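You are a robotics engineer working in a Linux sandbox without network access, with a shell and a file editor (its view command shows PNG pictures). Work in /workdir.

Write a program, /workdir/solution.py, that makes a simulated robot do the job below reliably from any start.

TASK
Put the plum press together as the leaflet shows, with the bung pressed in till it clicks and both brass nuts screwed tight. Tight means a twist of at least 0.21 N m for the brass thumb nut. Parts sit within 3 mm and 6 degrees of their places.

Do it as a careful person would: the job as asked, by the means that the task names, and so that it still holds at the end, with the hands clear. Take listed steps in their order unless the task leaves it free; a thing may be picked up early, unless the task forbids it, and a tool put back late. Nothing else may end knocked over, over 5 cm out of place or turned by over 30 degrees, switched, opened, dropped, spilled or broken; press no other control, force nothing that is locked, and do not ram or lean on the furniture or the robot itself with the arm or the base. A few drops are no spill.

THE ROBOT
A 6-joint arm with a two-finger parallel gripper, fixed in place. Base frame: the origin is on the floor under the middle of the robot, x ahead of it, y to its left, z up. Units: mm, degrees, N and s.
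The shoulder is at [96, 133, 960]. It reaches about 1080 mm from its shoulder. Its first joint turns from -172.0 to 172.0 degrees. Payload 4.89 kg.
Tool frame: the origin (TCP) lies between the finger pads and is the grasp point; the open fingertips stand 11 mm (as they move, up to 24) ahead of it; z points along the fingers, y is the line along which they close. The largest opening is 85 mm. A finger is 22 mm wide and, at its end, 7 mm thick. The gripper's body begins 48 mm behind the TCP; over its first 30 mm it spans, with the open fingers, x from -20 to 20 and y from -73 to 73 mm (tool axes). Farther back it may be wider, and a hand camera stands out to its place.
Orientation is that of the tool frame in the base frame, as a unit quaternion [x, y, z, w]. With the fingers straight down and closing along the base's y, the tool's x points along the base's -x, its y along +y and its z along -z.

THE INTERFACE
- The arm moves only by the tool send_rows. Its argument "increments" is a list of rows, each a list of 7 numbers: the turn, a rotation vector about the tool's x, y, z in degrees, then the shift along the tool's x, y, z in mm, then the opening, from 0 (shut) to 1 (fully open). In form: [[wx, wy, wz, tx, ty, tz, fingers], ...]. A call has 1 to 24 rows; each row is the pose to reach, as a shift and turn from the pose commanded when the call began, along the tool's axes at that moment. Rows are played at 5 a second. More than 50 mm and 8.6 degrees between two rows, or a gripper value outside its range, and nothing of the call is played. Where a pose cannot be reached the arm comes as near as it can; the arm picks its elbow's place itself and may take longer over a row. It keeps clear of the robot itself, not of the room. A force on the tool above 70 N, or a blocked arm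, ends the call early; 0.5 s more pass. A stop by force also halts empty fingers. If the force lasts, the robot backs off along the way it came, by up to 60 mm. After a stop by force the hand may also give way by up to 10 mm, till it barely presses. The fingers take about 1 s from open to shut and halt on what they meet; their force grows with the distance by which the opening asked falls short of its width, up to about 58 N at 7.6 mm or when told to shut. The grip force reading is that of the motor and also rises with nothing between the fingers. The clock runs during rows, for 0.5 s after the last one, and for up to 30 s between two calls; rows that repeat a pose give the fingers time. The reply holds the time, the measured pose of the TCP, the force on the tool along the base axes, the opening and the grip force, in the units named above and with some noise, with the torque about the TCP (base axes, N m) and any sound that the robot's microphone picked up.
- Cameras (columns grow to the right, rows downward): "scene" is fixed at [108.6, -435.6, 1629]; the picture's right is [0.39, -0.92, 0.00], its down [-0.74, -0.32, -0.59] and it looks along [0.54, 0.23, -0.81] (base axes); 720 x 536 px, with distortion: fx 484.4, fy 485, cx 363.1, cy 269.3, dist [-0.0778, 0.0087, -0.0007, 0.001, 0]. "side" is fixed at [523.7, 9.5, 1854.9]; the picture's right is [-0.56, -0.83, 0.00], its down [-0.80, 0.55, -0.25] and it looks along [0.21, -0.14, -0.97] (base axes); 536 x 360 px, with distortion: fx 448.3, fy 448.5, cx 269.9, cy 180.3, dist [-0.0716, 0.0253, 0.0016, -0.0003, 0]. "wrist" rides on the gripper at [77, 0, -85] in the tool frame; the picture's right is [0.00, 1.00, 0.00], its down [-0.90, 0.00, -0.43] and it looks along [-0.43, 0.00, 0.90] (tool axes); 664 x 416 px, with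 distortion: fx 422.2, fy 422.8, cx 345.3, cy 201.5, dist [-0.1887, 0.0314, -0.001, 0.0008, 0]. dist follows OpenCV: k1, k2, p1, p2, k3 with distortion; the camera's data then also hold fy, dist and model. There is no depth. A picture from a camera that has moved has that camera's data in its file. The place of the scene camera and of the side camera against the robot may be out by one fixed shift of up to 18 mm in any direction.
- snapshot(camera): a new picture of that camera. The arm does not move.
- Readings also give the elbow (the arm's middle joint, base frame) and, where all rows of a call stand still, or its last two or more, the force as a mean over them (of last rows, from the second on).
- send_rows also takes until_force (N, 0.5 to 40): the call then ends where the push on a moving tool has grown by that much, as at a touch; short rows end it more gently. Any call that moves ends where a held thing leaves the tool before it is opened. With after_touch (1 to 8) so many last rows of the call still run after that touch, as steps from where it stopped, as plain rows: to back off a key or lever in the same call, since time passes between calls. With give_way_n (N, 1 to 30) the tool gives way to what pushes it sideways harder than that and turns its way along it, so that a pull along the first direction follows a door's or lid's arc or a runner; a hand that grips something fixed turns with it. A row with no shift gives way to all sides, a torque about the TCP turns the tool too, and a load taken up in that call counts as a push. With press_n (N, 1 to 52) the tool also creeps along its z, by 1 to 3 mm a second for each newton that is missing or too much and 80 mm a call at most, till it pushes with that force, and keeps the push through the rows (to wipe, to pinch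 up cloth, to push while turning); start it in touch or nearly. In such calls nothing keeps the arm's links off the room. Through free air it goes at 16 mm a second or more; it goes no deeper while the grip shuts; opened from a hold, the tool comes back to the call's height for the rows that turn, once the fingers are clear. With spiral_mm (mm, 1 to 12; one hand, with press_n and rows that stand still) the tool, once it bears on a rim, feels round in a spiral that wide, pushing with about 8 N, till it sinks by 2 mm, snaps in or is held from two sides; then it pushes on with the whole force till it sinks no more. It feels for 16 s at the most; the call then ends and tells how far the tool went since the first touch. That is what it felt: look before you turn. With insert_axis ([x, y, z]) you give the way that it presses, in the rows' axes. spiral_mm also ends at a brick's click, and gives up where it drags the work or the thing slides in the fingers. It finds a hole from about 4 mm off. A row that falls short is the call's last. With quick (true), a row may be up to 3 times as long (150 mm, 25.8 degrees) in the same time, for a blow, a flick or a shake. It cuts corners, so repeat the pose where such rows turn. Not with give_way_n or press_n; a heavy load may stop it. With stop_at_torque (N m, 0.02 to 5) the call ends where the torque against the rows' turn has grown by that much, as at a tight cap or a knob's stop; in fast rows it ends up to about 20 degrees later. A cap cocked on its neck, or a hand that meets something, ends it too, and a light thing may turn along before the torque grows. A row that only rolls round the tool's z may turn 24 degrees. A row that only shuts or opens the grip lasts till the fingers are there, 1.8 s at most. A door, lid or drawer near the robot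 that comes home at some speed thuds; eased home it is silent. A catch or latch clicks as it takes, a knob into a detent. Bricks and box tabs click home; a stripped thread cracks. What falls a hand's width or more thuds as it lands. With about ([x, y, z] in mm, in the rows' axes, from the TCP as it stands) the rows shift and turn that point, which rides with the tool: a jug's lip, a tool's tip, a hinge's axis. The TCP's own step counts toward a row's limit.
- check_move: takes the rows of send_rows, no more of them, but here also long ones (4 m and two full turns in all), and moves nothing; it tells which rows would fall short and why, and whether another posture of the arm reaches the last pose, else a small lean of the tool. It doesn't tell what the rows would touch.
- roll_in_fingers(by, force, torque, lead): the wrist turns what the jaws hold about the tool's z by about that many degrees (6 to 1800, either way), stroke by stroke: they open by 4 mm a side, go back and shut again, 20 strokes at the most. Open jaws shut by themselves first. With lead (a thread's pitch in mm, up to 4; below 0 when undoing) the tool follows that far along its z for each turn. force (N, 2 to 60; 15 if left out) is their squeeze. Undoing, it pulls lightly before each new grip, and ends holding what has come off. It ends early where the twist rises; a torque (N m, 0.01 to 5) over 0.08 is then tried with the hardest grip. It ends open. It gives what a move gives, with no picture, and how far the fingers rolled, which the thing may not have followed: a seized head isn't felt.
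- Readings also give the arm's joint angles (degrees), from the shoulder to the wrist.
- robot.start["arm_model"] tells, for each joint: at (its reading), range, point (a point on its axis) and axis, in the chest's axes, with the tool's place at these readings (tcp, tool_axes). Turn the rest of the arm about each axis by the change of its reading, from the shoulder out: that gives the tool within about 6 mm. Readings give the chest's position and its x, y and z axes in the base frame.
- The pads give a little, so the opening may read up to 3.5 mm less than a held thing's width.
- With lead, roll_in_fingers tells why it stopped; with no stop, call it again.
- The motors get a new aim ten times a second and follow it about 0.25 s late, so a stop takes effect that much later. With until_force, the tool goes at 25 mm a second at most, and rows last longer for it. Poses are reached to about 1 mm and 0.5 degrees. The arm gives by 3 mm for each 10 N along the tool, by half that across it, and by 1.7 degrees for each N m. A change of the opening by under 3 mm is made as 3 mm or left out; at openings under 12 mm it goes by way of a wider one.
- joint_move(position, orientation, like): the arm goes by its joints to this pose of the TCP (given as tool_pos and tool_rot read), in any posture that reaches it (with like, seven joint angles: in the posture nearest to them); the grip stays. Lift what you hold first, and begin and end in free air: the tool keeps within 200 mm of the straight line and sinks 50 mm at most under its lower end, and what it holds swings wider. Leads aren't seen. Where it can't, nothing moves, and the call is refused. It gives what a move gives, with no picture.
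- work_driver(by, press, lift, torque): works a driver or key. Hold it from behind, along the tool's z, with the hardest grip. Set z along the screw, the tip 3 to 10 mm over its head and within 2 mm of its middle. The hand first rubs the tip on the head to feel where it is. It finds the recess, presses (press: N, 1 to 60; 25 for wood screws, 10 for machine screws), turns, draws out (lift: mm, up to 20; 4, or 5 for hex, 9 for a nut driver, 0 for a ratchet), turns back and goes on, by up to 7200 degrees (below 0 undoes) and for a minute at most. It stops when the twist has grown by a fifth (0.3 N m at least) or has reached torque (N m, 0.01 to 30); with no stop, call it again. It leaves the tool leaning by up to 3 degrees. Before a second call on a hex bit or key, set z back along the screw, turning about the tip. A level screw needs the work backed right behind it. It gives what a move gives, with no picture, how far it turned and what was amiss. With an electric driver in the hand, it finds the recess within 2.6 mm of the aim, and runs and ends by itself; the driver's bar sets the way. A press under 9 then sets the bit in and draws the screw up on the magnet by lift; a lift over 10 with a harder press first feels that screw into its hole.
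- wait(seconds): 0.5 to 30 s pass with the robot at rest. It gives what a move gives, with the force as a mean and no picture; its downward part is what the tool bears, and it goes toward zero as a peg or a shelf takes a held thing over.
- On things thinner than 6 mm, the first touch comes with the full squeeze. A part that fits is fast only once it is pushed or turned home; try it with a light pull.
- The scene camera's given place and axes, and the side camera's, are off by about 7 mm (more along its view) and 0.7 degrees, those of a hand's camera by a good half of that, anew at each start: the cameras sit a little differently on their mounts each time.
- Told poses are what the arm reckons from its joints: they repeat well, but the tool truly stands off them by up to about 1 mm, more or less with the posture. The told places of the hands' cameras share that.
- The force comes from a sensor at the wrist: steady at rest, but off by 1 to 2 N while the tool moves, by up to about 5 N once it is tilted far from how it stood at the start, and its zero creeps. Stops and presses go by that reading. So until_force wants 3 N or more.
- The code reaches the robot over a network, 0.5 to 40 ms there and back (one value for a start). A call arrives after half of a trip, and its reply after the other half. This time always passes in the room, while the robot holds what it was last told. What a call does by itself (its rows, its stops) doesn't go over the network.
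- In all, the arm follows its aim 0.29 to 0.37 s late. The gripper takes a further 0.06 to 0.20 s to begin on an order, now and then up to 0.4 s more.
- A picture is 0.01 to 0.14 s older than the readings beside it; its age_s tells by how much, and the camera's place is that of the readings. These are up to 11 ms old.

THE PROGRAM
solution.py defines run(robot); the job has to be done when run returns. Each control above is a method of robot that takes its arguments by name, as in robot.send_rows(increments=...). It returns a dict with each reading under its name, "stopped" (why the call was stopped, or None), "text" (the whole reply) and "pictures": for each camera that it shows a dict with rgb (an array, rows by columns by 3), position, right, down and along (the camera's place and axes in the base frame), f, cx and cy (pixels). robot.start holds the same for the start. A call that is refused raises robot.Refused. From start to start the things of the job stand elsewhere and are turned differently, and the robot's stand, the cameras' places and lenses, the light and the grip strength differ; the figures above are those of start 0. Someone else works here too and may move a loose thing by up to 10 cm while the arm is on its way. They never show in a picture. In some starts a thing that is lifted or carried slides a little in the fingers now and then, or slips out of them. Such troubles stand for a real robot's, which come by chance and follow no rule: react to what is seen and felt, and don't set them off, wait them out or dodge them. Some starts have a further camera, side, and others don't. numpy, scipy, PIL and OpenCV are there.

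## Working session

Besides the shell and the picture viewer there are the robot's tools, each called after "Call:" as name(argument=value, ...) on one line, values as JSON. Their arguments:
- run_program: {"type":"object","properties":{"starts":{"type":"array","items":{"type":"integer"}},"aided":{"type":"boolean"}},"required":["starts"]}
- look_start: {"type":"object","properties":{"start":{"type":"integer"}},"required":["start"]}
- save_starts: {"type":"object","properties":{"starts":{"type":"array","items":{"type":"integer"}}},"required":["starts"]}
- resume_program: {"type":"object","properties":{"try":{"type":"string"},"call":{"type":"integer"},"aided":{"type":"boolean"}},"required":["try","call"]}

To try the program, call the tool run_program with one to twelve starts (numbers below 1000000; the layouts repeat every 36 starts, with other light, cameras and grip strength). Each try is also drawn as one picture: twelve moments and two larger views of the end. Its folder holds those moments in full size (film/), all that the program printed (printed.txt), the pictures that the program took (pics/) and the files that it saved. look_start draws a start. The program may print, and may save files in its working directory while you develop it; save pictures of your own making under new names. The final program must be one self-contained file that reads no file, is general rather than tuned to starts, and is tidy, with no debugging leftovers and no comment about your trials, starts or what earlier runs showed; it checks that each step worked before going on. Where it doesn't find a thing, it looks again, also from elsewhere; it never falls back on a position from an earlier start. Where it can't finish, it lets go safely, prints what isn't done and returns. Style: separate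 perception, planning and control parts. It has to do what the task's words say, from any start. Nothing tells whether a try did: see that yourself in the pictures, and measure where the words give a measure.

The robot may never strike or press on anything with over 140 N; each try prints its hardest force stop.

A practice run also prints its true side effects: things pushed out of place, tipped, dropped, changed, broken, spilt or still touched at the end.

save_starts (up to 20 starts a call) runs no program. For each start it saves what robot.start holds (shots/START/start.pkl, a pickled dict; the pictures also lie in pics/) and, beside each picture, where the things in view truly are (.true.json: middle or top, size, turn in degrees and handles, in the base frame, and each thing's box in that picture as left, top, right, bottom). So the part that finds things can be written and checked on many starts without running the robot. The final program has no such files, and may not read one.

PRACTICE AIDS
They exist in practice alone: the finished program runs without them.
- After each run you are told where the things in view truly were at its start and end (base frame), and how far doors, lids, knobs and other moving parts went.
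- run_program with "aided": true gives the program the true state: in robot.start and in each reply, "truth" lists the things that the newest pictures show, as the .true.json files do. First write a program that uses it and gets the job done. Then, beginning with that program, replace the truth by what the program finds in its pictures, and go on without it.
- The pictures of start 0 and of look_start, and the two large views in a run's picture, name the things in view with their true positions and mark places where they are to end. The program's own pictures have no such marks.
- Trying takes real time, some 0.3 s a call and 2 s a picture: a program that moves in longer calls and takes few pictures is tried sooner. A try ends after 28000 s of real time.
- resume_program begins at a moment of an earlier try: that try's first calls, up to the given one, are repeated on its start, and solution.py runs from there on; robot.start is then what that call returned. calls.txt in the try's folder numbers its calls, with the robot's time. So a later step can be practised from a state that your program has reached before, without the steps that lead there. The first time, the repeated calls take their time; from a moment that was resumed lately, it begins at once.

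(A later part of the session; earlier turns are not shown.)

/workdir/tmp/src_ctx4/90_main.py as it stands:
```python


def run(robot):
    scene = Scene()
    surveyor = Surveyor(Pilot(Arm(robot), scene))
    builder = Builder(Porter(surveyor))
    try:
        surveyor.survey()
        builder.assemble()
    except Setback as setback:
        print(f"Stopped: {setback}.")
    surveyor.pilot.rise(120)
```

```bash
cd /workdir; cat src/60_grasps.py
```

```text
# ======================================================================
# Planning: how to take a part, and where to set it down to take it anew
# ======================================================================

HOVER = 40.0
REGRASP_COST = 2.5


@dataclass
class Grasps:
    """Tool poses in a part's frame, with the widths held and a cost for weakness."""
    tools: np.ndarray
    widths: np.ndarray
    costs: np.ndarray

    def __add__(self, other):
        return Grasps(*(np.concatenate([getattr(self, name), getattr(other, name)]) for name in vars(self)))

    def at(self, poses):
        return Grasps(np.concatenate([T @ self.tools for T in poses]),
                      np.tile(self.widths, len(poses)), np.tile(self.costs, len(poses)))


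def pinches(centre, half_x, half_z, width, cost=0.0, angles=range(0, 360, 12)):
    """Grasps that close along y on a flat or a line of the part, coming from all round. Angle 0 is from above."""
    spread = np.linspace(-1, 1, 7)
    patch = np.array([(u * half_x, 0, v * half_z) for u in spread for v in spread])
    tools, holds = [], []
    for angle in angles:
        hand = turn(EY, angle + 180)
        x, _, z = apply(inverse(hand), patch).T
        for aside, beyond in product((0, -5.5, 5.5), (4.5, 2, 0, -2, -4.5, -7, -10)):
            hold = np.mean(np.clip(np.minimum(12 - np.abs(x - aside), z.max() + beyond - z) / 4, 0, 1))
            tool = pose(centre) @ hand @ shift(aside, 0, z.max() + beyond - finger_reach(width))
            tools += [tool, tool @ turn(UP, 180)]
            holds += [hold - 0.01 * abs(aside)] * 2
    holds = np.array(holds) / max(holds)
    firm = holds > 0.15
    return Grasps(np.array(tools)[firm], np.full(firm.sum(), width), cost + 4 * (1 - holds[firm]) ** 2)


def corner_pinches(corner, width, cost):
    """Slanting grasps with the pads' corners at this point, for a part that lies with its -x side on the ground."""
    tools = np.array([pose(corner) @ turn(EY, angle + 180) @ shift(-11, 0, -finger_reach(width)) @ S
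                      for angle in (42, 48, 54, 60, 66) for S in spins(180)])
    return Grasps(tools, np.full(len(tools), width), np.full(len(tools), cost))


def spins(step, span=360):
    return [turn(UP, angle) for angle in range(0, span, step)]


STAVE_FLIP = shift(z=STAVE_LENGTH) @ turn(EX, 180)


@lru_cache(maxsize=None)
def grasps_of(kind):
    downward = range(-108, 109, 12)
    if kind is Stave:
        across = (-105, -90, -75, 75, 90, 105)
        faces = pinches((0, 0, 76), 10, 7, 8.1, 0.0, range(-96, 97, 6)) + pinches((0, 0, 50), 10, 7, 8.1, 1.0, across)
        edges = (pinches((0, 0, 76), 3, 7, 22.0, 1.0, downward) + pinches((0, 0, 50), 3, 7, 22.0, 1.0, across)
                 + corner_pinches((-3, 0, 76), 22.0, 2.0).at(spins(180)))
        return (faces + edges.at([turn(UP, 90)])).at([np.eye(4), STAVE_FLIP])
    if kind is Bung:
        ends = pinches((0, 4.9, 0), 3, 3, 29.8, 1.0, range(0, 360, 30)).at([turn(EX, 90)])
        sides = pinches((0, 0, 12.5), 0, 6, 15.8, angles=range(-140, 141, 10))
        sides.costs += 2.5 * unit(apply_each(sides.tools, CAMERA_MOUNT[:3, 3]))[:, 2] ** 8
        return sides.at(spins(30, 180)) + ends
    if kind is Hoop:
        return pinches((0, 50.4, 12), 8, 4, 17.2, angles=range(-48, 49, 6)).at(spins(15))
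    if kind is Piston:
        return (pinches((0, 0, 70), 0, 9, 22.0, angles=downward).at(spins(15, 180))
                + pinches((0, 0, 50), 0, 9, 22.0, 1.0, range(-72, 73, 12)).at(spins(30, 180)))
    if kind is Yoke:
        tip = pinches((0, 0, 71.5), 3, 4.5, 7.8, angles=downward)
        lower = pinches((0, 0, 18), 0, 4, 22.8, 2.0, downward) + pinches((0, 0, 42), 0, 9, 11.4, 1.5, downward)
        return (tip + lower).at([turn(UP, 90)]) + tip
    if kind is Handle:
        hub = pinches((0, 0, 2), 0, 4.5, 23.9, angles=range(-48, 49, 12))
        crown = pinches((0, 0, 6.3), 0, 1.5, 23.9, 3.0, [0]).at([turn(UP, 90)])
        grip = pinches((48, 0, 0), 12, 0, 15.2, 1.5, (-20, 0, 20)).at(spins(180))
        faces = pinches((0, 0, 7), 4, 3, 15.6, 1.5, range(-36, 37, 12))
        return ((hub + crown).at([np.eye(4), turn(EX, 180)]) + faces.at([turn(EX, 90), turn(EX, -90)])
                + grip.at([turn(EX, roll) for roll in range(0, 360, 15)]))
    return pinches((0, 0, 2.5), 2.5, 4.5, 28.3, angles=range(0, 360, 15)).at(spins(30, 180))


def likenesses(kind):
    """Turns that bring a part onto itself."""
    flips = [np.eye(4)] + {Stave: [STAVE_FLIP], Handle: [turn(EX, 180)]}.get(kind, [])
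    return [S @ F for S in spins(kind.period or (6 if kind is Hoop else 15)) for F in flips]


def seats_of(kind):
    """For each place of the kind in the pan's frame: the poses in which a part may be let go there."""
    return [[T @ L for L in likenesses(kind)] for T in PLACES[kind]]


def free_spots(scene, room, thing, count=2):
    """Points on the boards with room round them for the part, near to it and in easy reach."""
    radius = thing.kind.shape.radius
    spots = np.array([apply(board.pose, (x, y, BOARD_TOP)) for board in scene.all(Rack, Tray)
                      for reach in [board.kind.shape.triangles.max(axis=(0, 1))[:2] - min(radius, 45) - 12]
                      for x, y in product(*(np.arange(-half, half + 1, 10) for half in reach))])
    in_the_way = room.coarse.data[room.coarse.data[:, 2] > TABLE + BOARD_TOP + 2]
    if radius < 30:
        in_the_way = np.concatenate([in_the_way, [T[:3, 3] for T in scene.sockets(Stave) + scene.sockets(Bung)]])
    free = cKDTree(in_the_way[:, :2]).query(spots[:, :2])[0] - radius
    merit = (np.where(free > 6, np.minimum(free, 40), -np.inf) - 0.04 * np.linalg.norm(spots - thing.middle, axis=1)
             - 0.3 * np.maximum(np.linalg.norm(spots - SHOULDER, axis=1) - 830, 0))
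    chosen = []
    while len(chosen) < count and np.isfinite(merit.max()):
        chosen.append(spots[np.argmax(merit)])
        merit[np.linalg.norm(spots - chosen[-1], axis=1) < 70] = -np.inf
    return chosen


def standing_on(shape, spot, R):
    """The pose in which the shape, turned by R, stands with its middle over the spot."""
    T = moved(R, spot - apply(R, shape.middle))
    return raised(T, spot[2] - apply(T, shape.feet)[:, 2].min())


def rests_of(scene, room, thing):
    """Places for setting a part down: pairs of the pose in which it is let go and the one that it then takes."""
    kind, level = thing.kind, (np.eye(4),) * 2
    ways = {Bung: [(turn(EY, 94.5) @ S,) * 2 for S in spins(90)],
            Stave: [(turn(EX, 90) @ S,) * 2 for S in spins(90)],
            Yoke: [],
            Nut: [level, (turn(EY, 180),) * 2] + [(turn(EY, 90) @ S,) * 2 for S in spins(60)],
            Handle: [(turn(EX, roll),) * 2 for roll in range(0, 360, 90)]
            + [(turn(EX, roll + lean), turn(EX, roll)) for roll in (0, 180) for lean in (-44, 44)]}
    empty = [T for T in scene.sockets(kind) if kind is not Bung and room.coarse.query(apply(T, kind.shape.middle))[0] > 12]
    return ([(T @ L,) * 2 for T in empty for L in likenesses(kind)]
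            + [tuple(standing_on(kind.shape, spot, S @ R) for R in way)
               for spot in free_spots(scene, room, thing) for S in spins(30) for way in ways.get(kind, [level])])


@dataclass
class Access:
    """How the open hand comes to a grasp or leaves it: its opening, and the direction away."""
    cost: float
    opening: float = 0.0
    away: np.ndarray = None


def access(room, part, T, width):
    """The best way of the hand to the tool pose T round a part (its points in the tool frame)."""
    lift = (0, 10, 22, HOVER)
    if not all(room.leeway(raised(T, height), width) > 0.6 for height in lift):
        return Access(np.inf)
    best = Access(np.inf)
    for play, away in product((5.0, 2.5), (-T[:3, 2], UP)):
        opening, least = width + 2 * play, 4.0
        for distance in lift:
            own = box_distance(part - distance * away @ T[:3, :3], gripper_boxes(opening))
            least = min(least, room.leeway(moved(T, distance * away), opening), own + 2.5 if own > 0.4 else 0)
            if least < 0.6:
                break
        cost = 1.5 * (1 - least / 4) ** 2 + (0.5 if play < 5 else 0)
        if least >= 0.6 and cost < best.cost and reachable(moved(T, HOVER * away)):
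            best = Access(cost, opening, away)
        if best.cost < 0.5:
            break
    return best


@dataclass
class Move:
    """Take a part by this grasp, and bring it to the target: one of the seats, or a rest on the way there."""
    grasp: np.ndarray
    width: float
    taking: Access
    target: np.ndarray
    leaving: Access
    outcome: np.ndarray
    seat: int = None


def rough_costs(scene, T, grasps):
    """For each grasp of a part in this pose, the cost of the hand's pose, with no regard to obstacles."""
    tools = T @ grasps.tools
    lowest = (tools[:, 2, 3] + tools[:, 2, 2] * finger_reach(grasps.widths)
              - 11 * np.abs(tools[:, 2, 0]) - (grasps.widths / 2 + 9.7) * np.abs(tools[:, 2, 1]))
    possible = (lowest > scene.level(disc(T[:3, 3], 30, 30)).min() + 0.5) & (tools[:, 2, 2] < -0.3)
    costs = np.full(len(tools), np.inf, np.float32)
    costs[possible] = np.maximum(effort(tools[possible]), effort(raised(tools[possible], HOVER)))
    return costs


def cheapest_chain(costs, weakness, rest_count):
    """The (grasp, station) pairs of the cheapest way from station 0 to a seat, by two rests at most.

    The stations are the part's pose, the rests as let go, the rests as they then lie, and the seats.
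    """
    taking, (letting_go, lying, seating) = costs[:, 0], np.split(costs[:, 1:], [rest_count, 2 * rest_count], axis=1)
    to_seat = seating.min(axis=1) + 1.5 * weakness
    ahead, levels = to_seat, []
    for _ in range(2 if rest_count else 0):
        from_rest = lying + (weakness + ahead)[:, None]
        by_rest = letting_go + from_rest.min(axis=0) + REGRASP_COST
        levels.append((by_rest, from_rest))
        ahead = np.minimum(to_seat, by_rest.min(axis=1))
    grasp = int(np.argmin(taking + weakness + ahead))
    if not np.isfinite(taking[grasp] + ahead[grasp]):
        return None
    chain = [(grasp, 0)]
    for by_rest, from_rest in reversed(levels):
        rest = int(np.argmin(by_rest[grasp]))
        if to_seat[grasp] <= by_rest[grasp, rest]:
            break
        chain += [(grasp, 1 + rest), (int(np.argmin(from_rest[:, rest])), 1 + rest_count + rest)]
        grasp = chain[-1][0]
    return chain + [(grasp, 1 + 2 * rest_count + int(np.argmin(seating[grasp])))]


def plan_move(scene, thing, seats, shunned=(), held=None):
    """The first move of the best way to bring the thing to one of the seats, or None.

    shunned are tool poses that have failed. held is the grasp and the width of a part that is in the hand already.
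    """
    kind, room = thing.kind, Room(other for other in scene.things if other is not thing)
    rests = rests_of(scene, room, thing)
    stations = [thing.pose] + [rest[0] for rest in rests] + [rest[1] for rest in rests] + list(seats)
    grasps = grasps_of(kind)
    if held:
        grasps = grasps + Grasps(held[0][None], np.array([held[1]]), np.zeros(1))
    costs = np.column_stack([rough_costs(scene, T, grasps) for T in stations])
    for T in shunned:
        tools = thing.pose @ grasps.tools
        unlike = np.linalg.norm(tools[:, :3, 3] - T[:3, 3], axis=1) / 8 + np.abs(tools - T)[:, :3, :3].max(axis=(1, 2)) / 0.4
        costs[:, 0] += 2 * np.exp(-unlike)
    checked = {}
    if held:
        costs[:-1, 0], costs[-1, 0] = np.inf, 0
        checked[len(costs) - 1, 0] = Access(0.0)
    while chain := cheapest_chain(costs, grasps.costs, len(rests)):
        for grasp, station in chain:
            if (grasp, station) not in checked:
                part = apply(inverse(grasps.tools[grasp]), kind.shape.cloud)
                checked[grasp, station] = access(room, part, stations[station] @ grasps.tools[grasp], grasps.widths[grasp])
                costs[grasp, station] += checked[grasp, station].cost
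                break
        else:
            grasp, station = chain[1]
            final = len(chain) == 2
            return Move(grasps.tools[grasp], grasps.widths[grasp], checked[chain[0]], stations[station], checked[chain[1]],
                        stations[station if final else station + len(rests)], station - 1 - 2 * len(rests) if final else None)
    return None


@dataclass
class Stroke:
    """How the hand turns a nut: round this point of its axis, in this attitude, by span degrees at a time."""
    home: np.ndarray
    attitude: np.ndarray
    span: float
    fast_step: float

    def tool(self, height, angle):
        """The tool's pose for the nut this high over its home, at this clockwise angle from the stroke's middle."""
        return raised(pose(self.home), height - 2.5) @ turn(UP, -angle) @ self.attitude @ shift(z=-finger_reach(28))

    def angle_of(self, T):
        return wrap(bearing(self.attitude[:3, 1]) - bearing(T[:3, 1]))

    def turned(self, T, angle):
        return pose(self.home) @ turn(UP, -angle) @ pose(-self.home) @ T


def plan_stroke(home):
    """The hand points straight down if it reaches so far; else it leans back, and turns in shorter strokes."""
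    for roll, lean, span, fast_step in ((-7.5, 0, 285, 22), (0, 7, 130, 8), (0, 13, 90, 8)):
        attitude = pose(rotation=(rolled(home, -UP, roll) @ turn(EY, -lean))[:3, :3])
        stroke = Stroke(home, attitude, span, fast_step)
        if all(reachable(stroke.tool(NUT_PROUD + 25, side * span / 2)) for side in (-1, 1)):
            return stroke
    raise Setback("a nut is out of reach")
```

```bash
cd /workdir; cat src/70_arm.py src/75_survey.py
```

```text
# ======================================================================
# Control: the arm, its fingers and its camera
# ======================================================================

MAX_ROWS = 24
GIVE = np.array([0.19, 0.19, 0.38])


class Arm:
    """Moves the tool to poses in the base frame, and keeps track of the pose last commanded."""

    def __init__(self, robot):
        self.robot, self.reply = robot, robot.start
        self.aim, self.landings = self.pose, 1
        self.opening = min(self.width, MAX_OPENING)
        self.mount = CAMERA_MOUNT

    @property
    def pose(self):
        return pose(self.reply["tool_pos"], Rotation.from_quat(self.reply["tool_rot"]).as_matrix())

    @property
    def width(self):
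        return float(self.reply["gripper_width"])

    @property
    def force(self):
        return np.array(self.reply["force"], float)

    @property
    def twist(self):
        """The torque against a clockwise turn, seen from above."""
        return float(self.reply["torque"][2])

    def heard(self, *sounds):
        lines = [line for line in self.reply["text"].lower().splitlines() if line.startswith("heard")]
        return any(sound in line for line in lines for sound in sounds)

    def play(self, poses, **options):
        """One call of rows. Returns whether it ran to its end."""
        steps = [untwist(inverse(self.aim) @ T) for T in poses]
        rows = [[*map(float, step[3:]), *map(float, step[:3]), self.opening / MAX_OPENING] for step in steps]
        try:
            self.reply = self.robot.send_rows(increments=rows, **options)
        except self.robot.Refused as refusal:
            raise Setback(f"a move was refused: {refusal}") from refusal
        start, self.aim = self.aim, poses[-1]
        if "on the row's line" in self.reply["text"]:
            way = (self.aim - start)[:3, 3]
            self.aim = between(start, self.aim, (self.pose - start)[:3, 3] @ way / max(way @ way, 1e-9))
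        elif self.reply["stopped"] or "now the measured one" in self.reply["text"]:
            self.aim, self.landings = self.pose, 1
        elif "press_n" in options:
            self.aim, self.landings = self.pose @ pose(-GIVE * (self.force @ self.pose[:3, :3])), 0
        return not self.reply["stopped"]

    def play_all(self, poses, **options):
        return all(self.play(poses[first:first + MAX_ROWS], **options) for first in range(0, len(poses), MAX_ROWS))

    def note_landing(self):
        """In free air the tool lands round the commanded pose, so the landings tell where that is."""
        distance, angle = gap(self.aim, self.pose)
        self.landings = 1 if distance > 2.5 or angle > 1.5 else min(self.landings + 1, 10)
        self.aim = between(self.aim, self.pose, 1.0 / self.landings)

    def move(self, *waypoints, step=45.0):
        """Through free air, by way of these poses, with a halt at each."""
        for route in (waypoints, waypoints[-1:], waypoints[-1:]):
            poses = [T for A, B in zip((self.aim, *route), route) for T in leg(A, B, step) + [B]][:-1]
            if not self.play_all(poses):
                raise Setback(f"the arm was stopped: {self.reply['stopped']}")
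            self.note_landing()
            distance, angle = gap(self.aim, waypoints[-1])
            if distance < 1.2 and angle < 1.0:
                return
        raise Setback("the arm fell short of its goal")

    def feel(self, goal, force, step=4.0):
        """Straight toward the goal till the tool meets this force. Returns whether it met it."""
        return not self.play(leg(self.aim, goal, max(step, gap(self.aim, goal)[0] / (MAX_ROWS - 0.1))), until_force=force)

    def press(self, force, rows=5, **options):
        """Push straight down with this force."""
        self.play([self.aim] * rows, press_n=force, insert_axis=[*map(float, -self.aim[2, :3])], **options)

    def ease(self):
        """Stop pushing, and stay."""
        if gap(self.aim, self.pose)[0] > 1.5:
            self.play(leg(self.aim, self.pose, 4.0))

    def grip(self, opening):
        self.opening = float(np.clip(opening, 0, MAX_OPENING))
        self.play([self.aim])

    def rest(self):
        self.reply = self.robot.wait(seconds=0.5)

    def look(self):
        view = View(self.robot.snapshot(camera="wrist")["pictures"]["wrist"])
        view.ride(pose(self.reply["tool_pos"], (view.told @ inverse(CAMERA_MOUNT))[:3, :3]), self.mount, self.width)
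        return view


@dataclass
class Hold:
    """A part between the fingers, and its pose in the tool frame."""
    thing: Thing
    pose: np.ndarray
    width: float


class Pilot:
    """Takes the hand, with what it holds, round the things on the table."""

    def __init__(self, arm, scene):
        self.arm, self.scene, self.hold = arm, scene, None

    def room(self):
        return Room(thing for thing in self.scene.things if not self.hold or thing is not self.hold.thing)

    def travel(self, goal, opening=None):
        """Go to the goal; an empty hand takes this opening where there is room for it."""
        arm, room = self.arm, self.room()
        load = apply(self.hold.pose, self.hold.thing.kind.shape.sketch) if self.hold else None
        if not self.hold and opening is not None and abs(opening - arm.opening) > 1:
            for rise in range(0, 200, 25):
                over = within_reach(raised(arm.aim, rise))
                if room.clearance(over, max(opening, arm.width)) > 10:
                    break
            if rise:
                arm.move(over)
            arm.grip(opening)
        way = room.route(arm.aim, goal, arm.width, load)
        if way is None:
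            raise Setback("there is no clear way")
        arm.move(*way)

    def rise(self, height):
        if height > 1:
            self.arm.move(within_reach(raised(self.arm.aim, height)), step=20)

    def has_lost(self):
        return self.hold is not None and self.arm.width < self.hold.width - 4

    def check_hold(self):
        if self.has_lost():
            raise Setback(f"the {self.hold.thing.kind.name} has slipped out")

    def note_loss(self):
        """If the part has slipped out, it is taken to lie under the hand."""
        if self.has_lost():
            thing, T = self.hold.thing, self.arm.pose @ self.hold.pose
            under = apply(T, thing.kind.shape.middle)[:2]
            thing.pose, self.hold = standing_on(thing.kind.shape, np.append(under, self.scene.ground(under)), T), None

    def look_from(self, poses):
        views = []
        for T in poses:
            try:
                self.travel(T, MAX_OPENING)
                views.append(self.arm.look())
                if self.hold:
                    views[-1].hide(self.hold.thing.kind.shape.at(views[-1].tool @ self.hold.pose))
            except Setback as setback:
                print(f"A view is left out: {setback}.")
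        return views

    def look_round(self, marks, distance, count, but=None, earlier=()):
        seen_from = [view.eye for view in earlier]
        return self.look_from(viewpoints(self.scene, marks, distance, count, self.arm.aim, but, seen_from))
# ======================================================================
# Control: looking for things
# ======================================================================


def ring_of_marks(centre, radius):
    return np.column_stack([circle(radius, 12) + centre[:2], np.full(12, TABLE + 20)])


def overview(target):
    """A tool pose high over the table, with the target in view."""
    return within_reach(looking_at([*target[:2], TABLE + 40], bearing(target[:2] - SHOULDER[:2]), 68, 600))


class Surveyor:
    """Finds the things and enters them in the scene."""

    def __init__(self, pilot):
        self.pilot, self.arm, self.scene = pilot, pilot.arm, pilot.scene

    def survey(self):
        views = self.calibrate(self.find_pan())
        for kind in (Rack, Tray):
            self.find_board(kind, views)
        self.find_leaflet(views)
        missing, wide = [], {}
        for board in self.scene.all(Rack, Tray):
            wide[board] = self.pilot.look_round(ring_of_marks(board.middle, 150), 470, 4)
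            missing += self.enter_load(board, views + wide[board])
        for board, seen in wide.items():
            missing += [kind for kind in LOOSE_PARTS[board.kind] if not self.seek(kind, seen, board.middle, 270)]
        for kind in missing:
            self.find_anywhere(kind)

    def find_pan(self):
        """Finds the pan roughly, starting where the fixed cameras suggest. Returns the view that showed it."""
        pictures = self.arm.robot.start["pictures"]
        hints = [found.pose[:3, 3] for name in pictures if name != "wrist" for found in
                 self.scene.candidates(Pan, [View(pictures[name])], disc(SHOULDER, 1000, 14), 14, Pan.rests, keep=4)[:1]]
        for target in hints + [SHOULDER + 650 * heading(yaw) for yaw in (0, -35, 35, -70, 70)]:
            for view in self.pilot.look_from([overview(target)]):
                for found in self.scene.candidates(Pan, [view], disc(target, 350, 6), 6, Pan.rests)[:1]:
                    if found.score > Pan.score:
                        self.scene.add(Pan, found.pose)
                        return view
        raise Setback("the pan is not to be seen")

    def calibrate(self, first):
        """Views the pan from all round, to learn its pose and how the camera sits on the hand."""
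        pan, views = self.scene.pan, [first]
        target, ahead = apply(pan.pose, (0, 0, 40)), bearing(pan.middle - SHOULDER)
        for sights in (((-75, 62, 320), (0, 42, 340), (75, 62, 320), (0, 85, 300)), ((-40, 75, 300), (40, 50, 340))):
            views += self.pilot.look_from([within_reach(looking_at(target, ahead + yaw, pitch, distance))
                                           for yaw, pitch, distance in sights])
            found, mount = calibrate(PAN, pan.pose, views, CAMERA_MOUNT, (14, 12, 10, 8, 6, 4, 3, 2, 1.5, 1.5))
            if found.score > Pan.score and len(views) > 3:
                pan.pose, self.arm.mount = found.pose, mount
                return views
        raise Setback("the pan's pictures do not agree")

    def find_board(self, kind, views):
        for yaw in (90, -90, 0, 180, None):
            found = self.scene.loaded_board(kind, views)
            if found.score > kind.score:
                self.scene.add(kind, found.pose)
                return
            if yaw is not None:
                ahead = bearing(self.scene.pan.middle - SHOULDER)
                views += self.pilot.look_from([overview(self.scene.pan.middle + 250 * heading(ahead + yaw))])
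        raise Setback(f"the {kind.name} is not to be seen")

    def find_leaflet(self, views):
        """The leaflet stands beyond the kit, and is in the hand's way there."""
        pan, (rack, tray) = self.scene.pan, self.scene.all(Rack, Tray)
        beyond = unit(np.cross(UP, rack.middle - tray.middle))
        beyond *= np.sign(beyond @ (pan.middle - SHOULDER))
        for yaw in (0, 35, -35):
            target = pan.pose[:3, 3] + 200 * heading(bearing(beyond) + yaw) + 100 * UP
            views += self.pilot.look_from([within_reach(looking_at(target, bearing(beyond) + yaw / 2, 50, 640))])
            spots = disc(pan.middle + 250 * beyond, 300, 13)
            for found in self.scene.candidates(Leaflet, views, spots[self.scene.ground(spots) == TABLE], 13, Leaflet.rests)[:1]:
                if found.score > Leaflet.score:
                    self.scene.add(Leaflet, raised(found.pose, TABLE - found.pose[2, 3]))
                    return

    def enter_load(self, board, views):
        """Enters what stands in its place on the board. Returns the kinds that do not."""
        load = BOARD_LOADS[board.kind]
        shape = join([board.kind.shape] + [kind.shape.at(T) for kind, T in load])
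        board.pose = fit(shape, board.pose, views, (5, 5, 0, 0, 0, 3), reaches=(6, 4, 2, 1.5), spacing=5).pose
        parts = [self.scene.add(kind, board.pose @ T) for kind, T in load]
        for part in parts:
            found = self.scene.check(part, views, (1.5, 1.5, 0.3, 1, 1, 2))
            part.pose = found.pose
            if found.score < part.kind.score:
                self.scene.things.remove(part)
        return [part.kind for part in parts if part not in self.scene.things]

    def seek(self, kind, views, centre, radius, fallen=False):
        """Searches the views for a part, and has a close look at the likeliest places."""
        scene, step, tried = self.scene, 5 if kind.shape.radius < 30 else 7, []
        lies = kind.rests + kind.falls * fallen
        guesses = scene.sockets(kind) + [raised(scene.pan.pose @ T, kind.proud - 2.5) for T in PLACES[kind]] * fallen
        for found in scene.candidates(kind, views, disc(centre, radius, step), step, lies, guesses, 24):
            place = apply(found.pose, kind.shape.middle)
            if found.score < 0.4 * kind.score or len(tried) == 3:
                break
            if all(np.linalg.norm(place - other) > 25 for other in tried) and not scene.is_taken(kind, found.pose):
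                tried.append(place)
                if thing := self.confirm(kind, found.pose, fallen):
                    return thing
        return None

    def confirm(self, kind, guess, fallen=False):
        """Enters the part if close views show it near the guess."""
        thing = self.scene.add(kind, guess)
        views = self.look_at(thing)
        self.scene.things.remove(thing)
        lies = kind.rests + kind.falls * fallen
        for found in self.scene.candidates(kind, views, disc(thing.middle, 13, 3.2), 3.2, lies, [guess], 16):
            if found.score > kind.score and not self.scene.is_taken(kind, found.pose):
                return self.scene.add(kind, found.pose)
        return None

    def find_anywhere(self, kind, last_seen=None):
        """Looks for a part round its last place, and then round the pan and the boards."""
        areas = [(thing.middle, 280) for thing in self.scene.all(Pan, Rack, Tray)]
        for centre, radius in ([] if last_seen is None else [(last_seen, 230)]) + areas:
            views = []
            for _ in range(2):
                views += self.pilot.look_round(ring_of_marks(centre, 0.6 * radius), 220 + radius, 4, earlier=views)
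                if thing := self.seek(kind, views[-4:], centre, radius, fallen=True):
                    return thing
        raise Setback(f"a {kind.name} is not to be seen")

    def find_again(self, thing):
        """Enters a part anew that was set down, or is not where it was thought to be."""
        if thing in self.scene.things:
            self.scene.things.remove(thing)
        return self.confirm(thing.kind, thing.pose, fallen=True) or self.find_anywhere(thing.kind, thing.middle)

    def follow_pan(self, view):
        """Makes sure from a view that the pan stands where it did, and finds it anew if not."""
        scene, pan = self.scene, self.scene.pan
        found = scene.check_pan([view], pan.pose)
        distance, angle = gap(found.pose, pan.pose)
        if found.score > Pan.score and distance < 2 and angle < 1.5:
            scene.move_pan(between(pan.pose, found.pose, 0.5))
        elif found.count > 100:
            self.find_pan_again()

    def find_pan_again(self):
        scene, pan = self.scene, self.scene.pan
        views = self.pilot.look_round(ring_of_marks(pan.middle, 110), 420, 3, pan)
        found = scene.check_pan(views, pan.pose)
        if views and found.score < 1.4 * Pan.score:
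            starts = search(scene.assembly(), disc(pan.middle, 130, 6), rotations(Pan, Pan.rests, 8), views,
                            lambda xy: np.full(np.shape(xy)[:-1], pan.pose[2, 3]), 4, 8)
            found = max([found] + [scene.check_pan(views, T, (12, 9, 6, 4, 2.5, 1.5)) for T in starts],
                        key=lambda found: found.merit)
        if found.score < Pan.score:
            raise Setback("the pan is not to be seen")
        scene.move_pan(found.pose)

    def look_at(self, thing):
        return self.pilot.look_round(thing.marks, 170 + 1.6 * thing.kind.shape.radius, 3, thing)

    def measure_height(self, nut):
        """Enters how far down its post a nut has come."""
        home = np.append(nut.middle[:2], self.scene.pan.pose[2, 3] + NUT_HOME)
        if views := self.look_at(nut):
            trials = (fit(NUT, raised(pose(home), height), views, (1, 1, 2, 0, 0, 0)) for height in steps(-3, 9, 3))
            nut.pose = max(trials, key=lambda found: found.merit).pose

    def is_seated(self, thing):
        """Whether the part is seen in the pose entered for it, from here or else from other sides."""
        def confirms(views):
            found = self.scene.check(thing, views, (1, 1, 1, 1.5, 1.5, 1.5))
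            return found.count > 60 and found.score > thing.kind.score and agree(thing.kind, found.pose, thing.pose)

        return confirms([self.arm.look()]) or confirms(self.look_at(thing))
```

```bash
cd /workdir; cat src/80_work.py src/85_steps.py src/90_main.py; cat dbg.py; cat rv.py
```

```text
# ======================================================================
# Control: taking parts up and setting them down
# ======================================================================

TOUCH, PUSH = 6.0, 14.0


class Porter:
    """Takes a part, carries it and lowers it to its target, checking by sight and touch as it goes."""

    def __init__(self, surveyor):
        self.surveyor, self.pilot, self.arm, self.scene = surveyor, surveyor.pilot, surveyor.arm, surveyor.scene

    def take(self, thing, move, just_seen):
        arm, away = self.arm, HOVER * move.taking.away
        self.pilot.travel(moved(thing.pose @ move.grasp, away), move.taking.opening)
        found = self.scene.check(thing, [arm.look()])
        if found.count > 40:
            shifted = np.linalg.norm(apply(found.pose, thing.kind.shape.middle) - thing.middle)
            if found.score > thing.kind.score and shifted < 3:
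                thing.pose = between(thing.pose, found.pose, 0.6)
            elif not just_seen:
                raise Setback(f"the {thing.kind.name} is not where it was")
        goal = thing.pose @ move.grasp
        arm.move(moved(goal, away))
        if not arm.feel(goal, TOUCH) or gap(arm.pose, goal)[0] < 1.5:
            off = untwist(inverse(arm.pose) @ goal)
            arm.grip(0)
            if -3.5 < arm.width - move.width < 2:
                self.pilot.hold = Hold(thing, shift(off[0], 0, off[2]) @ inverse(move.grasp), arm.width)
                arm.move(raised(goal, HOVER), step=12)
                return
            arm.grip(move.taking.opening)
        arm.move(moved(goal, away))
        raise Setback(f"the fingers missed the {thing.kind.name}")

    def study(self, move):
        """Looks how the part sits in the fingers and where the pan stands. Returns the tool's pose at the target."""
        self.pilot.check_hold()
        hold, pan, view = self.pilot.hold, self.scene.pan, self.arm.look()
        kind, before = hold.thing.kind, pan.pose
        found = held_pose(kind, hold.pose, self.arm.width, view, self.scene.cover(view.tool[:3, 3], 0, hold.thing))
        if found.score > 0.6 * kind.score:
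            hold.pose = found.pose
        hold.thing.pose = view.tool @ hold.pose
        if move.seat is not None:
            self.surveyor.follow_pan(view)
            move.target = pan.pose @ inverse(before) @ move.target
        distance, angle = gap(inverse(hold.pose), move.grasp)
        if distance > 3 or angle > 5 or gap(pan.pose, before)[0] > 5:
            raise Setback(f"the {kind.name} has slid in the fingers, or the pan has moved")
        return move.target @ inverse(hold.pose)

    def height_over(self, target):
        """How far the held part's middle is above where it is to be."""
        hold = self.pilot.hold
        return float(apply(self.arm.pose @ hold.pose - target, hold.thing.kind.shape.middle)[2])

    def bring(self, move):
        """Carries the part over its target and lowers it till it bears there."""
        arm, hold = self.arm, self.pilot.hold
        kind = hold.thing.kind
        high = max(HOVER, self.pilot.room().rise_over(apply(move.target, kind.shape.sketch)) + 15)
        socketed = any(np.linalg.norm(apply(move.target - T, kind.shape.middle)) < 2 for T in self.scene.sockets(kind))
        low = 8 + (kind.depth if socketed or move.seat is not None else 0)
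        goal = move.target @ inverse(hold.pose)
        self.pilot.travel(within_reach(raised(goal, high)))
        goal = self.study(move)
        try:
            for spiral in (0, 3, 5):
                arm.move(raised(goal, self.height_over(move.target)))
                if arm.feel(raised(goal, low), TOUCH, 5.0):
                    break
                goal = self.study(move)
                arm.move(raised(goal, low))
                arm.feel(raised(goal, -3), TOUCH)
                if spiral and self.height_over(move.target) > max(kind.proud, kind.depth - 3):
                    arm.press(10, rows=3, spiral_mm=spiral)
                if kind.proud < self.height_over(move.target) < kind.depth - 3:
                    arm.feel(raised(arm.aim, -self.height_over(move.target) - 6), PUSH)
                self.pilot.check_hold()
                if self.height_over(move.target) < kind.proud:
                    return
                arm.move(raised(arm.aim, low - self.height_over(move.target)), step=12)
            raise Setback(f"the {kind.name} does not go down to its place")
        except Setback:
            self.pilot.rise(raised(goal, high)[2, 3] - arm.aim[2, 3])
            raise

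    def let_go(self, move):
        arm, hold = self.arm, self.pilot.hold
        arm.ease()
        hold.thing.pose, self.pilot.hold = move.outcome if move.seat is None else move.target, None
        arm.grip(move.leaving.opening)
        arm.move(moved(arm.aim, HOVER * move.leaving.away), step=12)

    def put_aside(self):
        """Sets the held part down as it is: on a free spot, or else right below."""
        arm, hold = self.arm, self.pilot.hold
        for spot in free_spots(self.scene, self.pilot.room(), hold.thing, 4):
            with suppress(Setback):
                target = standing_on(hold.thing.kind.shape, spot, arm.pose @ hold.pose)
                self.pilot.travel(raised(target @ inverse(hold.pose), HOVER))
                break
        arm.feel(raised(arm.aim, TABLE - arm.aim[2, 3]), TOUCH)
        arm.ease()
        hold.thing.pose, self.pilot.hold = arm.pose @ hold.pose, None
        arm.grip(hold.width + 10)
        self.pilot.rise(HOVER)
# ======================================================================
# Control: the steps of the leaflet
# ======================================================================

STEPS = (Bung, Stave, Hoop, Piston, Yoke, Nut, Handle)
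ATTEMPTS = 14
NUT_GRIP, NUT_CLEAR, NUT_TWIST, NUT_TURNS = 24.0, 38.0, 0.45, 11


class Builder:
    """Puts the press together."""

    def __init__(self, porter):
        self.porter, self.surveyor, self.pilot = porter, porter.surveyor, porter.pilot
        self.arm, self.scene = porter.arm, porter.scene
        self.to_do = list(STEPS)

    def assemble(self):
        while self.to_do:
            kind = self.to_do[0]
            places = seats_of(kind)
            while places:
                thing, place = self.install(kind, places)
                thing.fitted = True
                places.pop(place)
                if kind is Nut:
                    self.screw_down(thing)
            self.to_do.pop(0)

    def install(self, kind, places):
        """Brings a part of the kind to one of the places. Returns the part and the number of its place."""
        shunned, thing, seen = [], None, None
        for _ in range(ATTEMPTS):
            try:
                if thing and not self.pilot.hold:
                    thing = seen = self.surveyor.find_again(thing)
                seats = [self.scene.pan.pose @ T for place in places for T in place]
                seat = next((k for k, T in enumerate(seats) if seen and agree(kind, seen.pose, T)), None)
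                if seat is None:
                    thing, move = self.next_move(kind, seats, shunned)
                    seat = self.carry_out(thing, move, shunned, thing is seen)
                if seat is not None:
                    return thing, seat // len(places[0])
            except Setback as setback:
                print(f"Setback: {setback}.")
                self.pilot.note_loss()
            seen = None
        raise Setback(f"the {kind.name} could not be put in its place")

    def next_move(self, kind, seats, shunned):
        """The part to move and its move: the held one, else one that has fallen, else the farthest."""
        if hold := self.pilot.hold:
            if move := plan_move(self.scene, hold.thing, seats, held=(inverse(hold.pose), hold.width)):
                return hold.thing, move
            self.porter.put_aside()
            raise Setback(f"the {kind.name} has to be taken anew")
        loose = sorted((thing for thing in self.scene.all(kind) if not thing.fitted),
                       key=lambda thing: (10 < tilt_of(thing.pose) < 170, np.linalg.norm(thing.middle - SHOULDER)))
        for thing in reversed(loose):
            if move := plan_move(self.scene, thing, seats, shunned):
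                return thing, move
        return loose[-1], None

    def carry_out(self, thing, move, shunned, just_seen):
        """Makes the move. Returns the number of the seat if the part is then seen in it."""
        if move is None:
            raise Setback(f"there is no way to move the {thing.kind.name}")
        if not self.pilot.hold:
            shunned.append(thing.pose @ move.grasp)
            self.porter.take(thing, move, just_seen)
        self.porter.bring(move)
        if thing.kind is Bung and move.seat is not None:
            self.press_bung(move)
        self.porter.let_go(move)
        return move.seat if move.seat is not None and self.surveyor.is_seated(thing) else None

    def press_bung(self, move):
        """Presses the held bung harder and harder till it clicks."""
        for force in (10, 20, 26, 32, 38, 45, 52):
            self.arm.press(force)
            if self.arm.heard("snap", "click"):
                return
            if force == 20 and self.porter.height_over(move.target) > BUNG_PROUD - 1.5:
                break
        self.pilot.rise(HOVER)
        raise Setback("the bung did not click")

    def screw_down(self, nut):
        """Screws the nut tight, and sees that it has come down on the yoke."""
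        for _ in range(3):
            home = np.append(nut.middle[:2], self.scene.pan.pose[2, 3] + NUT_HOME)
            try:
                self.turn_home(nut, plan_stroke(home))
            except Setback as setback:
                print(f"Setback: {setback}.")
                self.arm.grip(NUT_CLEAR)
                self.pilot.rise(HOVER)
            else:
                nut.pose = pose(home, nut.pose[:3, :3])
                self.pilot.rise(HOVER)
                if self.surveyor.is_seated(nut):
                    return
            self.surveyor.find_pan_again()
            self.surveyor.measure_height(nut)
        raise Setback("a nut could not be screwed tight")

    def turn_home(self, nut, stroke):
        """Turns the nut stroke by stroke, following its thread, till it is tight."""
        arm, start = self.arm, -stroke.span / 2

        def tool(angle):
            return stroke.tool(max(height - NUT_PITCH * (angle - start) / 360, -0.5), angle)

        height = nut.middle[2] - stroke.home[2]
        self.pilot.travel(within_reach(raised(tool(start), HOVER)), NUT_CLEAR)
        arm.move(raised(tool(start), 25))
        if arm.feel(tool(start), TOUCH):
            raise Setback("the fingers do not get round the nut")
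        for _ in range(int(NUT_TURNS * 360 / stroke.span)):
            zero = arm.twist
            arm.grip(NUT_GRIP)
            poses = [tool(angle) for angle in steps(start, -start, 8 if height < 2.6 else stroke.fast_step)]
            tight = not arm.play_all(poses, stop_at_torque=0.15) and self.tighten(stroke, zero)
            angle = stroke.angle_of(arm.aim)
            height = max(height - NUT_PITCH * (angle - start) / 360, -0.5)
            arm.grip(NUT_CLEAR)
            if tight:
                return
            arm.play_all([stroke.tool(height, back) for back in steps(angle, start, stroke.fast_step)])
        raise Setback("the nut does not get tight")

    def tighten(self, stroke, zero):
        """Turns on in small steps with the hardest grip. Returns whether the twist rose to that of a tight nut."""
        arm = self.arm
        arm.grip(0)
        for _ in range(14):
            arm.play([stroke.turned(arm.aim, 2)] * 2)
            if arm.twist - zero > NUT_TWIST:
                arm.rest()
                if arm.twist - zero > NUT_TWIST - 0.08:
                    return True
        return False

    def withdraw(self):
        """Leaves nothing in the hand, and takes it clear of the work."""
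        self.pilot.note_loss()
        with suppress(Setback):
            if self.pilot.hold:
                self.porter.put_aside()
            self.pilot.rise(120)
def run(robot):
    surveyor = Surveyor(Pilot(Arm(robot), Scene()))
    builder = Builder(Porter(surveyor))
    try:
        surveyor.survey()
        builder.assemble()
    except Setback as setback:
        print(f"Stopped: {setback}. Not done: {', '.join(kind.name for kind in builder.to_do)}.")
    builder.withdraw()

import pickle, time, traceback, builtins
np.set_printoptions(precision=1,suppress=True,linewidth=200)
DBG=dict(meta=[],arm=None,scenes=[],scene=None,calls=0,pilot=None)
LOG=open('log.txt','w')
import resource
def now(): return '%6.1f #%d'%(DBG['arm'].reply['t'],DBG['calls']) if DBG['arm'] else ''
def rss(): return 'MB%d'%(resource.getrusage(0).ru_maxrss//1024)
def log(*a): builtins.print(now(),*a,file=LOG,flush=True)
def print(*a): log('PRINT',*a); builtins.print(now(),*a)
def desc(f): return '(%.2f n%d %s y%.0f t%.0f)'%(f.score,f.count,' '.join('%.1f'%x for x in f.pose[:3,3]),yaw_of(f.pose),tilt_of(f.pose)) if f.pose is not None else 'none'
def wrapm(owner,name,after,before=None):
    old=getattr(owner,name) if not isinstance(owner,dict) else owner[name]
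    def new(*a,**k):
        if before: before(*a,**k)
        t0=time.process_time(); r=old(*a,**k)
        if after: after(r,time.process_time()-t0,*a,**k)
        return r
    if isinstance(owner,dict): owner[name]=new
    else: setattr(owner,name,new)
G=globals()
class Counting:
    def __init__(s,robot): s._r=robot
    def __getattr__(s,n):
        f=getattr(s._r,n)
        if n not in ('send_rows','snapshot','wait','roll_in_fingers','joint_move','check_move'): return f
        def g(*a,**k):
            DBG['calls']+=1; r=f(*a,**k)
            x=[l for l in r['text'].split('\n') if l.lower().startswith(('heard','the tool went')) ]
            if r.get('stopped') and 'as much as was asked' not in r['stopped'] or x: log('   !',str(r.get('stopped'))[:110],x)
            return r
        return g
wrapm(Arm,'__init__',lambda r,dt,s,robot:(DBG.update(arm=s),setattr(s,'robot',Counting(robot))))
wrapm(Pilot,'__init__',lambda r,dt,s,arm,scene:DBG.update(pilot=s,scene=scene))
def snap_scene(): return [(t.kind.name,t.pose.copy(),t.fitted) for t in DBG['scene'].things]
def _look(v,dt,s):
    h=DBG['pilot'].hold
    v.index=DBG['calls']; DBG['meta'].append(dict(call=DBG['calls'],tool=v.tool,width=s.width,mount=s.mount,t=s.reply['t'],told=v.told,things=snap_scene(),hold=h and (DBG['scene'].things.index(h.thing),h.pose,h.width)))
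wrapm(Arm,'look',_look)
def idx(views): return ','.join(str(getattr(v,'index','f')) for v in views)
def _cand(r,dt,s,kind,views,*a,**k):
    out=r[:1]
    for f in r[1:]:
        if len(out)<3 and all(gap(f.pose,g.pose)[0]>8 or angle_between(f.pose[:3,2],g.pose[:3,2])>15 for g in out): out.append(f)
    log('cand',kind.name,'v',idx(views),*map(desc,out),'%.1fs'%dt,rss())
wrapm(Scene,'candidates',_cand)
wrapm(Scene,'loaded_board',lambda r,dt,s,kind,views:log('board',kind.name,desc(r)))
wrapm(Scene,'check',lambda r,dt,s,t,views,*a,**k:log('check',t.kind.name,'v',idx(views[-3:]),'%.2f n%d'%(r.score,r.count),untwist(pose(-t.middle)@r.pose@inverse(t.pose)@pose(t.middle))))
wrapm(Scene,'check_pan',lambda r,dt,s,views,*a,**k:log('  pan v',idx(views[-3:]),'%.2f n%d'%(r.score,r.count),(r.pose-s.pan.pose)[:2,3],'%.1f'%wrap(yaw_of(r.pose)-yaw_of(s.pan.pose))))
wrapm(G,'calibrate',lambda r,dt,*a:log('calib',desc(r[0]),untwist(inverse(CAMERA_MOUNT)@r[1])))
def _held(r,dt,kind,in_tool,width,view,*a):
    P=shift(z=finger_reach(width)-8); log('  held',kind.name,'v',view.index,'%.2f n%d'%(r.score,r.count),untwist(inverse(P)@r.pose@inverse(in_tool)@P),'w%.1f'%width)
wrapm(G,'held_pose',_held)
def lean(T): return round(angle_between(T[:3,2],-UP))
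def _plan(m,dt,scene,t,*a,**k):
    if m is None: return log('PLAN',t.kind.name,'none %.0fs'%dt)
    A,B=t.pose@m.grasp,m.target@m.grasp
    log('PLAN',t.kind.name,np.round(t.middle),'t%.0f'%tilt_of(t.pose),'seat',m.seat,'w%.0f'%m.width,'lean %d/%d'%(lean(A),lean(B)),'acc %.1f/%.1f'%(m.taking.cost,m.leaving.cost),'%.0fs'%dt,rss())
wrapm(G,'plan_move',_plan)
def _feel(r,dt,s,goal,*a,**k):
    if r: log('  touch',(s.pose-goal)[:3,3],'F',s.force)
wrapm(Arm,'feel',_feel)
wrapm(Arm,'press',lambda r,dt,s,force,*a,**k:log('  press',force,k or '',s.pose[:3,3],'F',s.force,'w',s.width))
wrapm(Arm,'grip',lambda r,dt,s,o:o==0 and log('  grip w',s.width,'F',s.force))
wrapm(Builder,'tighten',lambda r,dt,s,st,zero:log('  tighten',st.span,r,'z %.1f'%s.arm.pose[2,3],'zero',zero,'Q',DBG.pop('Q',None)),lambda s,st,zero:DBG.update(Q=[]))
wrapm(Arm,'play',lambda r,dt,s,*a,**k:'Q' in DBG and DBG['Q'].append(s.twist))
_run=run
def run(robot):
    try: _run(robot)
    except Exception: log(traceback.format_exc()); builtins.print(traceback.format_exc()[-600:])
    finally: pickle.dump(dict(meta=DBG['meta'],things=snap_scene()),open('meta.pkl','wb'))
    builtins.print('END',now(),'CPU %.0f'%time.process_time(),rss(),'fitted',sum(t.fitted for t in DBG['scene'].things))
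"""run viewer: python rv.py RUN START calls... [-s scale] [-c w,h]"""
import sys; sys.path.insert(0,'/workdir')
from lib import *
import pickle,json,time
KINDS={k.name:k for k in (Pan,Rack,Tray,Leaflet,Bung,Stave,Hoop,Piston,Yoke,Handle,Nut)}
def desc(f): return '(%.2f n%d %s y%.0f t%.0f)'%(f.score,f.count,' '.join('%.1f'%x for x in f.pose[:3,3]),yaw_of(f.pose),tilt_of(f.pose))
class Run:
    def __init__(s,run,start):
        s.d=f'/workdir/runs/{run:03d}_start{start}'; m=pickle.load(open(s.d+'/meta.pkl','rb')); s.meta={x['call']:x for x in m['meta']}; s.things=m['things']; s.mount=m['meta'][-1]['mount']
        import glob; fs=sorted(glob.glob(s.d+'/pics/*_wrist.png'),key=lambda f:int(f.split('/')[-1].split('_')[0]))[1:]; s.files=dict(zip(s.meta,fs[-len(s.meta):] if len(fs)>len(s.meta) else fs))
    def view(s,n):
        m=s.meta[n]; p=json.load(open(s.files[n][:-3]+'json')); p['rgb']=cv2.imread(s.files[n])[...,::-1]
        v=View(p); v.ride(m['tool'],s.mount,m['width']); v.index=n; return v
    def scene(s,n=None):
        sc=Scene(); sc.things=[Thing(KINDS[k],T,f) for k,T,f in (s.meta[n]['things'] if n else s.things)]; return sc
    def hold(s,n): return s.meta[n]['hold']
    def pic(s,n,scale=1,crop=None,only=None,at=None,ov=True):
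        v=s.view(n); sc=s.scene(n); h=s.hold(n)
        if h: sc.things[h[0]].pose=v.tool@h[1]
        items=[(t.kind.shape,t.pose) for t in sc.things if not only or t.kind.name in only] if ov else []
        im=overlay(v,items,scale,cover=join([t.kind.shape.at(t.pose) for t in sc.things]) if sc.things else None)
        if crop:
            c=v.project(at if at is not None else (sc.things[h[0]].middle if h else apply(v.tool,[0,0,60])))*scale; wh=np.array(crop)*scale
            o=np.clip(c-wh/2,0,v.size*scale-wh).astype(int); im=im[o[1]:o[1]+int(wh[1]),o[0]:o[0]+int(wh[0])].copy()
        cv2.putText(im,str(n),(5,20),0,0.6,(255,0,255),2); return im
if __name__=='__main__':
    import argparse; a=argparse.ArgumentParser(); a.add_argument('n',nargs='+',type=int); a.add_argument('-s',type=int,default=1); a.add_argument('-c'); a.add_argument('-o',default='a'); a.add_argument('-g',type=int,default=2); a.add_argument('-k'); a.add_argument('-a'); a.add_argument('-r',action='store_true'); a=a.parse_args()
    r=Run(*a.n[:2]); save(f'/workdir/tmp/{a.o}.png',grid([r.pic(n,a.s,a.c and eval(a.c),a.k,a.a and eval(a.a),not a.r) for n in a.n[2:]],a.g))
```

```bash
cd /workdir; ls runs | tail -30; ls runs/018_start24; cat runs/018_start24/printed.txt | head -60; grep -h "PRINT" runs/018_start{3,7,8,10,11,19,23}/log.txt | cut -c1-140 | head -120
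```

```text
011_start0
012_start0
013_start0
014_start1
014_start10
014_start11
014_start19
014_start28
014_start8
015_start28
016_start0
016_start2
016_start3
016_start4
017_start0
017_start1
017_start3
017_start4
017_start5
017_start6
017_start7
017_start9
018_start10
018_start11
018_start19
018_start23
018_start24
018_start3
018_start7
018_start8
calls.txt
film
film.png
log.txt
meta.pkl
pics
printed.txt
solution.py
 178.8 #64 Setback: there is no way to move the bung.
 330.9 #159 Setback: the arm was stopped: stopped in row 14: the held thing left the tool; the commanded pose is now the measured one.
 555.3 #292 Setback: the arm fell short of its goal.
 587.1 #317 Setback: the stave does not go down to its place.
 623.0 #336 Setback: the arm fell short of its goal.
 655.9 #361 Setback: the stave does not go down to its place.
 705.6 #387 Setback: the stave does not go down to its place.
 714.1 #393 Setback: the stave has slid in the fingers, or the pan has moved.
 748.6 #418 Setback: the stave does not go down to its place.
 801.4 #445 Setback: the stave does not go down to its place.
1235.5 #685 Setback: the arm was stopped: stopped in row 15: the held thing left the tool; the commanded pose is now the measured one.
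1319.3 #714 Setback: the arm was stopped: stopped in row 7: the held thing left the tool; the commanded pose is now the measured one.
END 1402.0 #754 CPU 209 MB313 fitted 17
 452.1 #236 PRINT Setback: the arm was stopped: stopped in row 8: the held thing left the tool; the commanded pose is now the measured one.
 638.7 #327 PRINT Setback: the arm was stopped: stopped in row 4: the held thing left the tool; the commanded pose is now the measured one.
 667.5 #370 PRINT Setback: the nut has slid in the fingers, or the pan has moved.
 308.9 #144 PRINT Setback: the arm was stopped: stopped in row 4: the held thing left the tool; the commanded pose is now the measured one.
 370.8 #180 PRINT Setback: the stave does not go down to its place.
 379.3 #185 PRINT Setback: the stave does not go down to its place.
 387.7 #190 PRINT Setback: the stave does not go down to its place.
 396.3 #195 PRINT Setback: the stave does not go down to its place.
 404.9 #200 PRINT Setback: the stave does not go down to its place.
 413.4 #205 PRINT Setback: the stave does not go down to its place.
 421.9 #210 PRINT Setback: the stave does not go down to its place.
 430.5 #215 PRINT Setback: the stave does not go down to its place.
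 439.1 #220 PRINT Setback: the stave does not go down to its place.
 447.8 #225 PRINT Setback: the stave does not go down to its place.
 483.0 #244 PRINT Setback: the arm fell short of its goal.
 518.4 #263 PRINT Setback: the arm fell short of its goal.
 576.5 #288 PRINT Setback: the stave does not go down to its place.
 627.4 #313 PRINT Setback: the stave does not go down to its place.
 627.4 #313 PRINT Stopped: the stave could not be put in its place. Not done: stave, hoop, piston, yoke, nut, handle.
 631.4 #348 PRINT Setback: the yoke does not go down to its place.
 657.8 #372 PRINT Setback: the yoke does not go down to its place.
 895.0 #506 PRINT Setback: the nut has slid in the fingers, or the pan has moved.
 500.8 #264 PRINT Setback: the hoop has slid in the fingers, or the pan has moved.
 830.4 #446 PRINT Setback: the handle is not where it was.
  67.4 #29 PRINT A view is left out: the arm fell short of its goal.
 554.0 #302 PRINT Setback: the yoke has slid in the fingers, or the pan has moved.
 581.4 #326 PRINT Setback: the yoke does not go down to its place.
 605.6 #349 PRINT Setback: the yoke does not go down to its place.
 892.6 #505 PRINT Setback: the arm was stopped: stopped in row 14: the held thing left the tool; the commanded pose is now the measured one.
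1002.2 #549 PRINT Setback: the handle does not go down to its place.
1013.8 #558 PRINT Setback: the handle has slid in the fingers, or the pan has moved.
1029.7 #562 PRINT Setback: the handle has to be taken anew.
```

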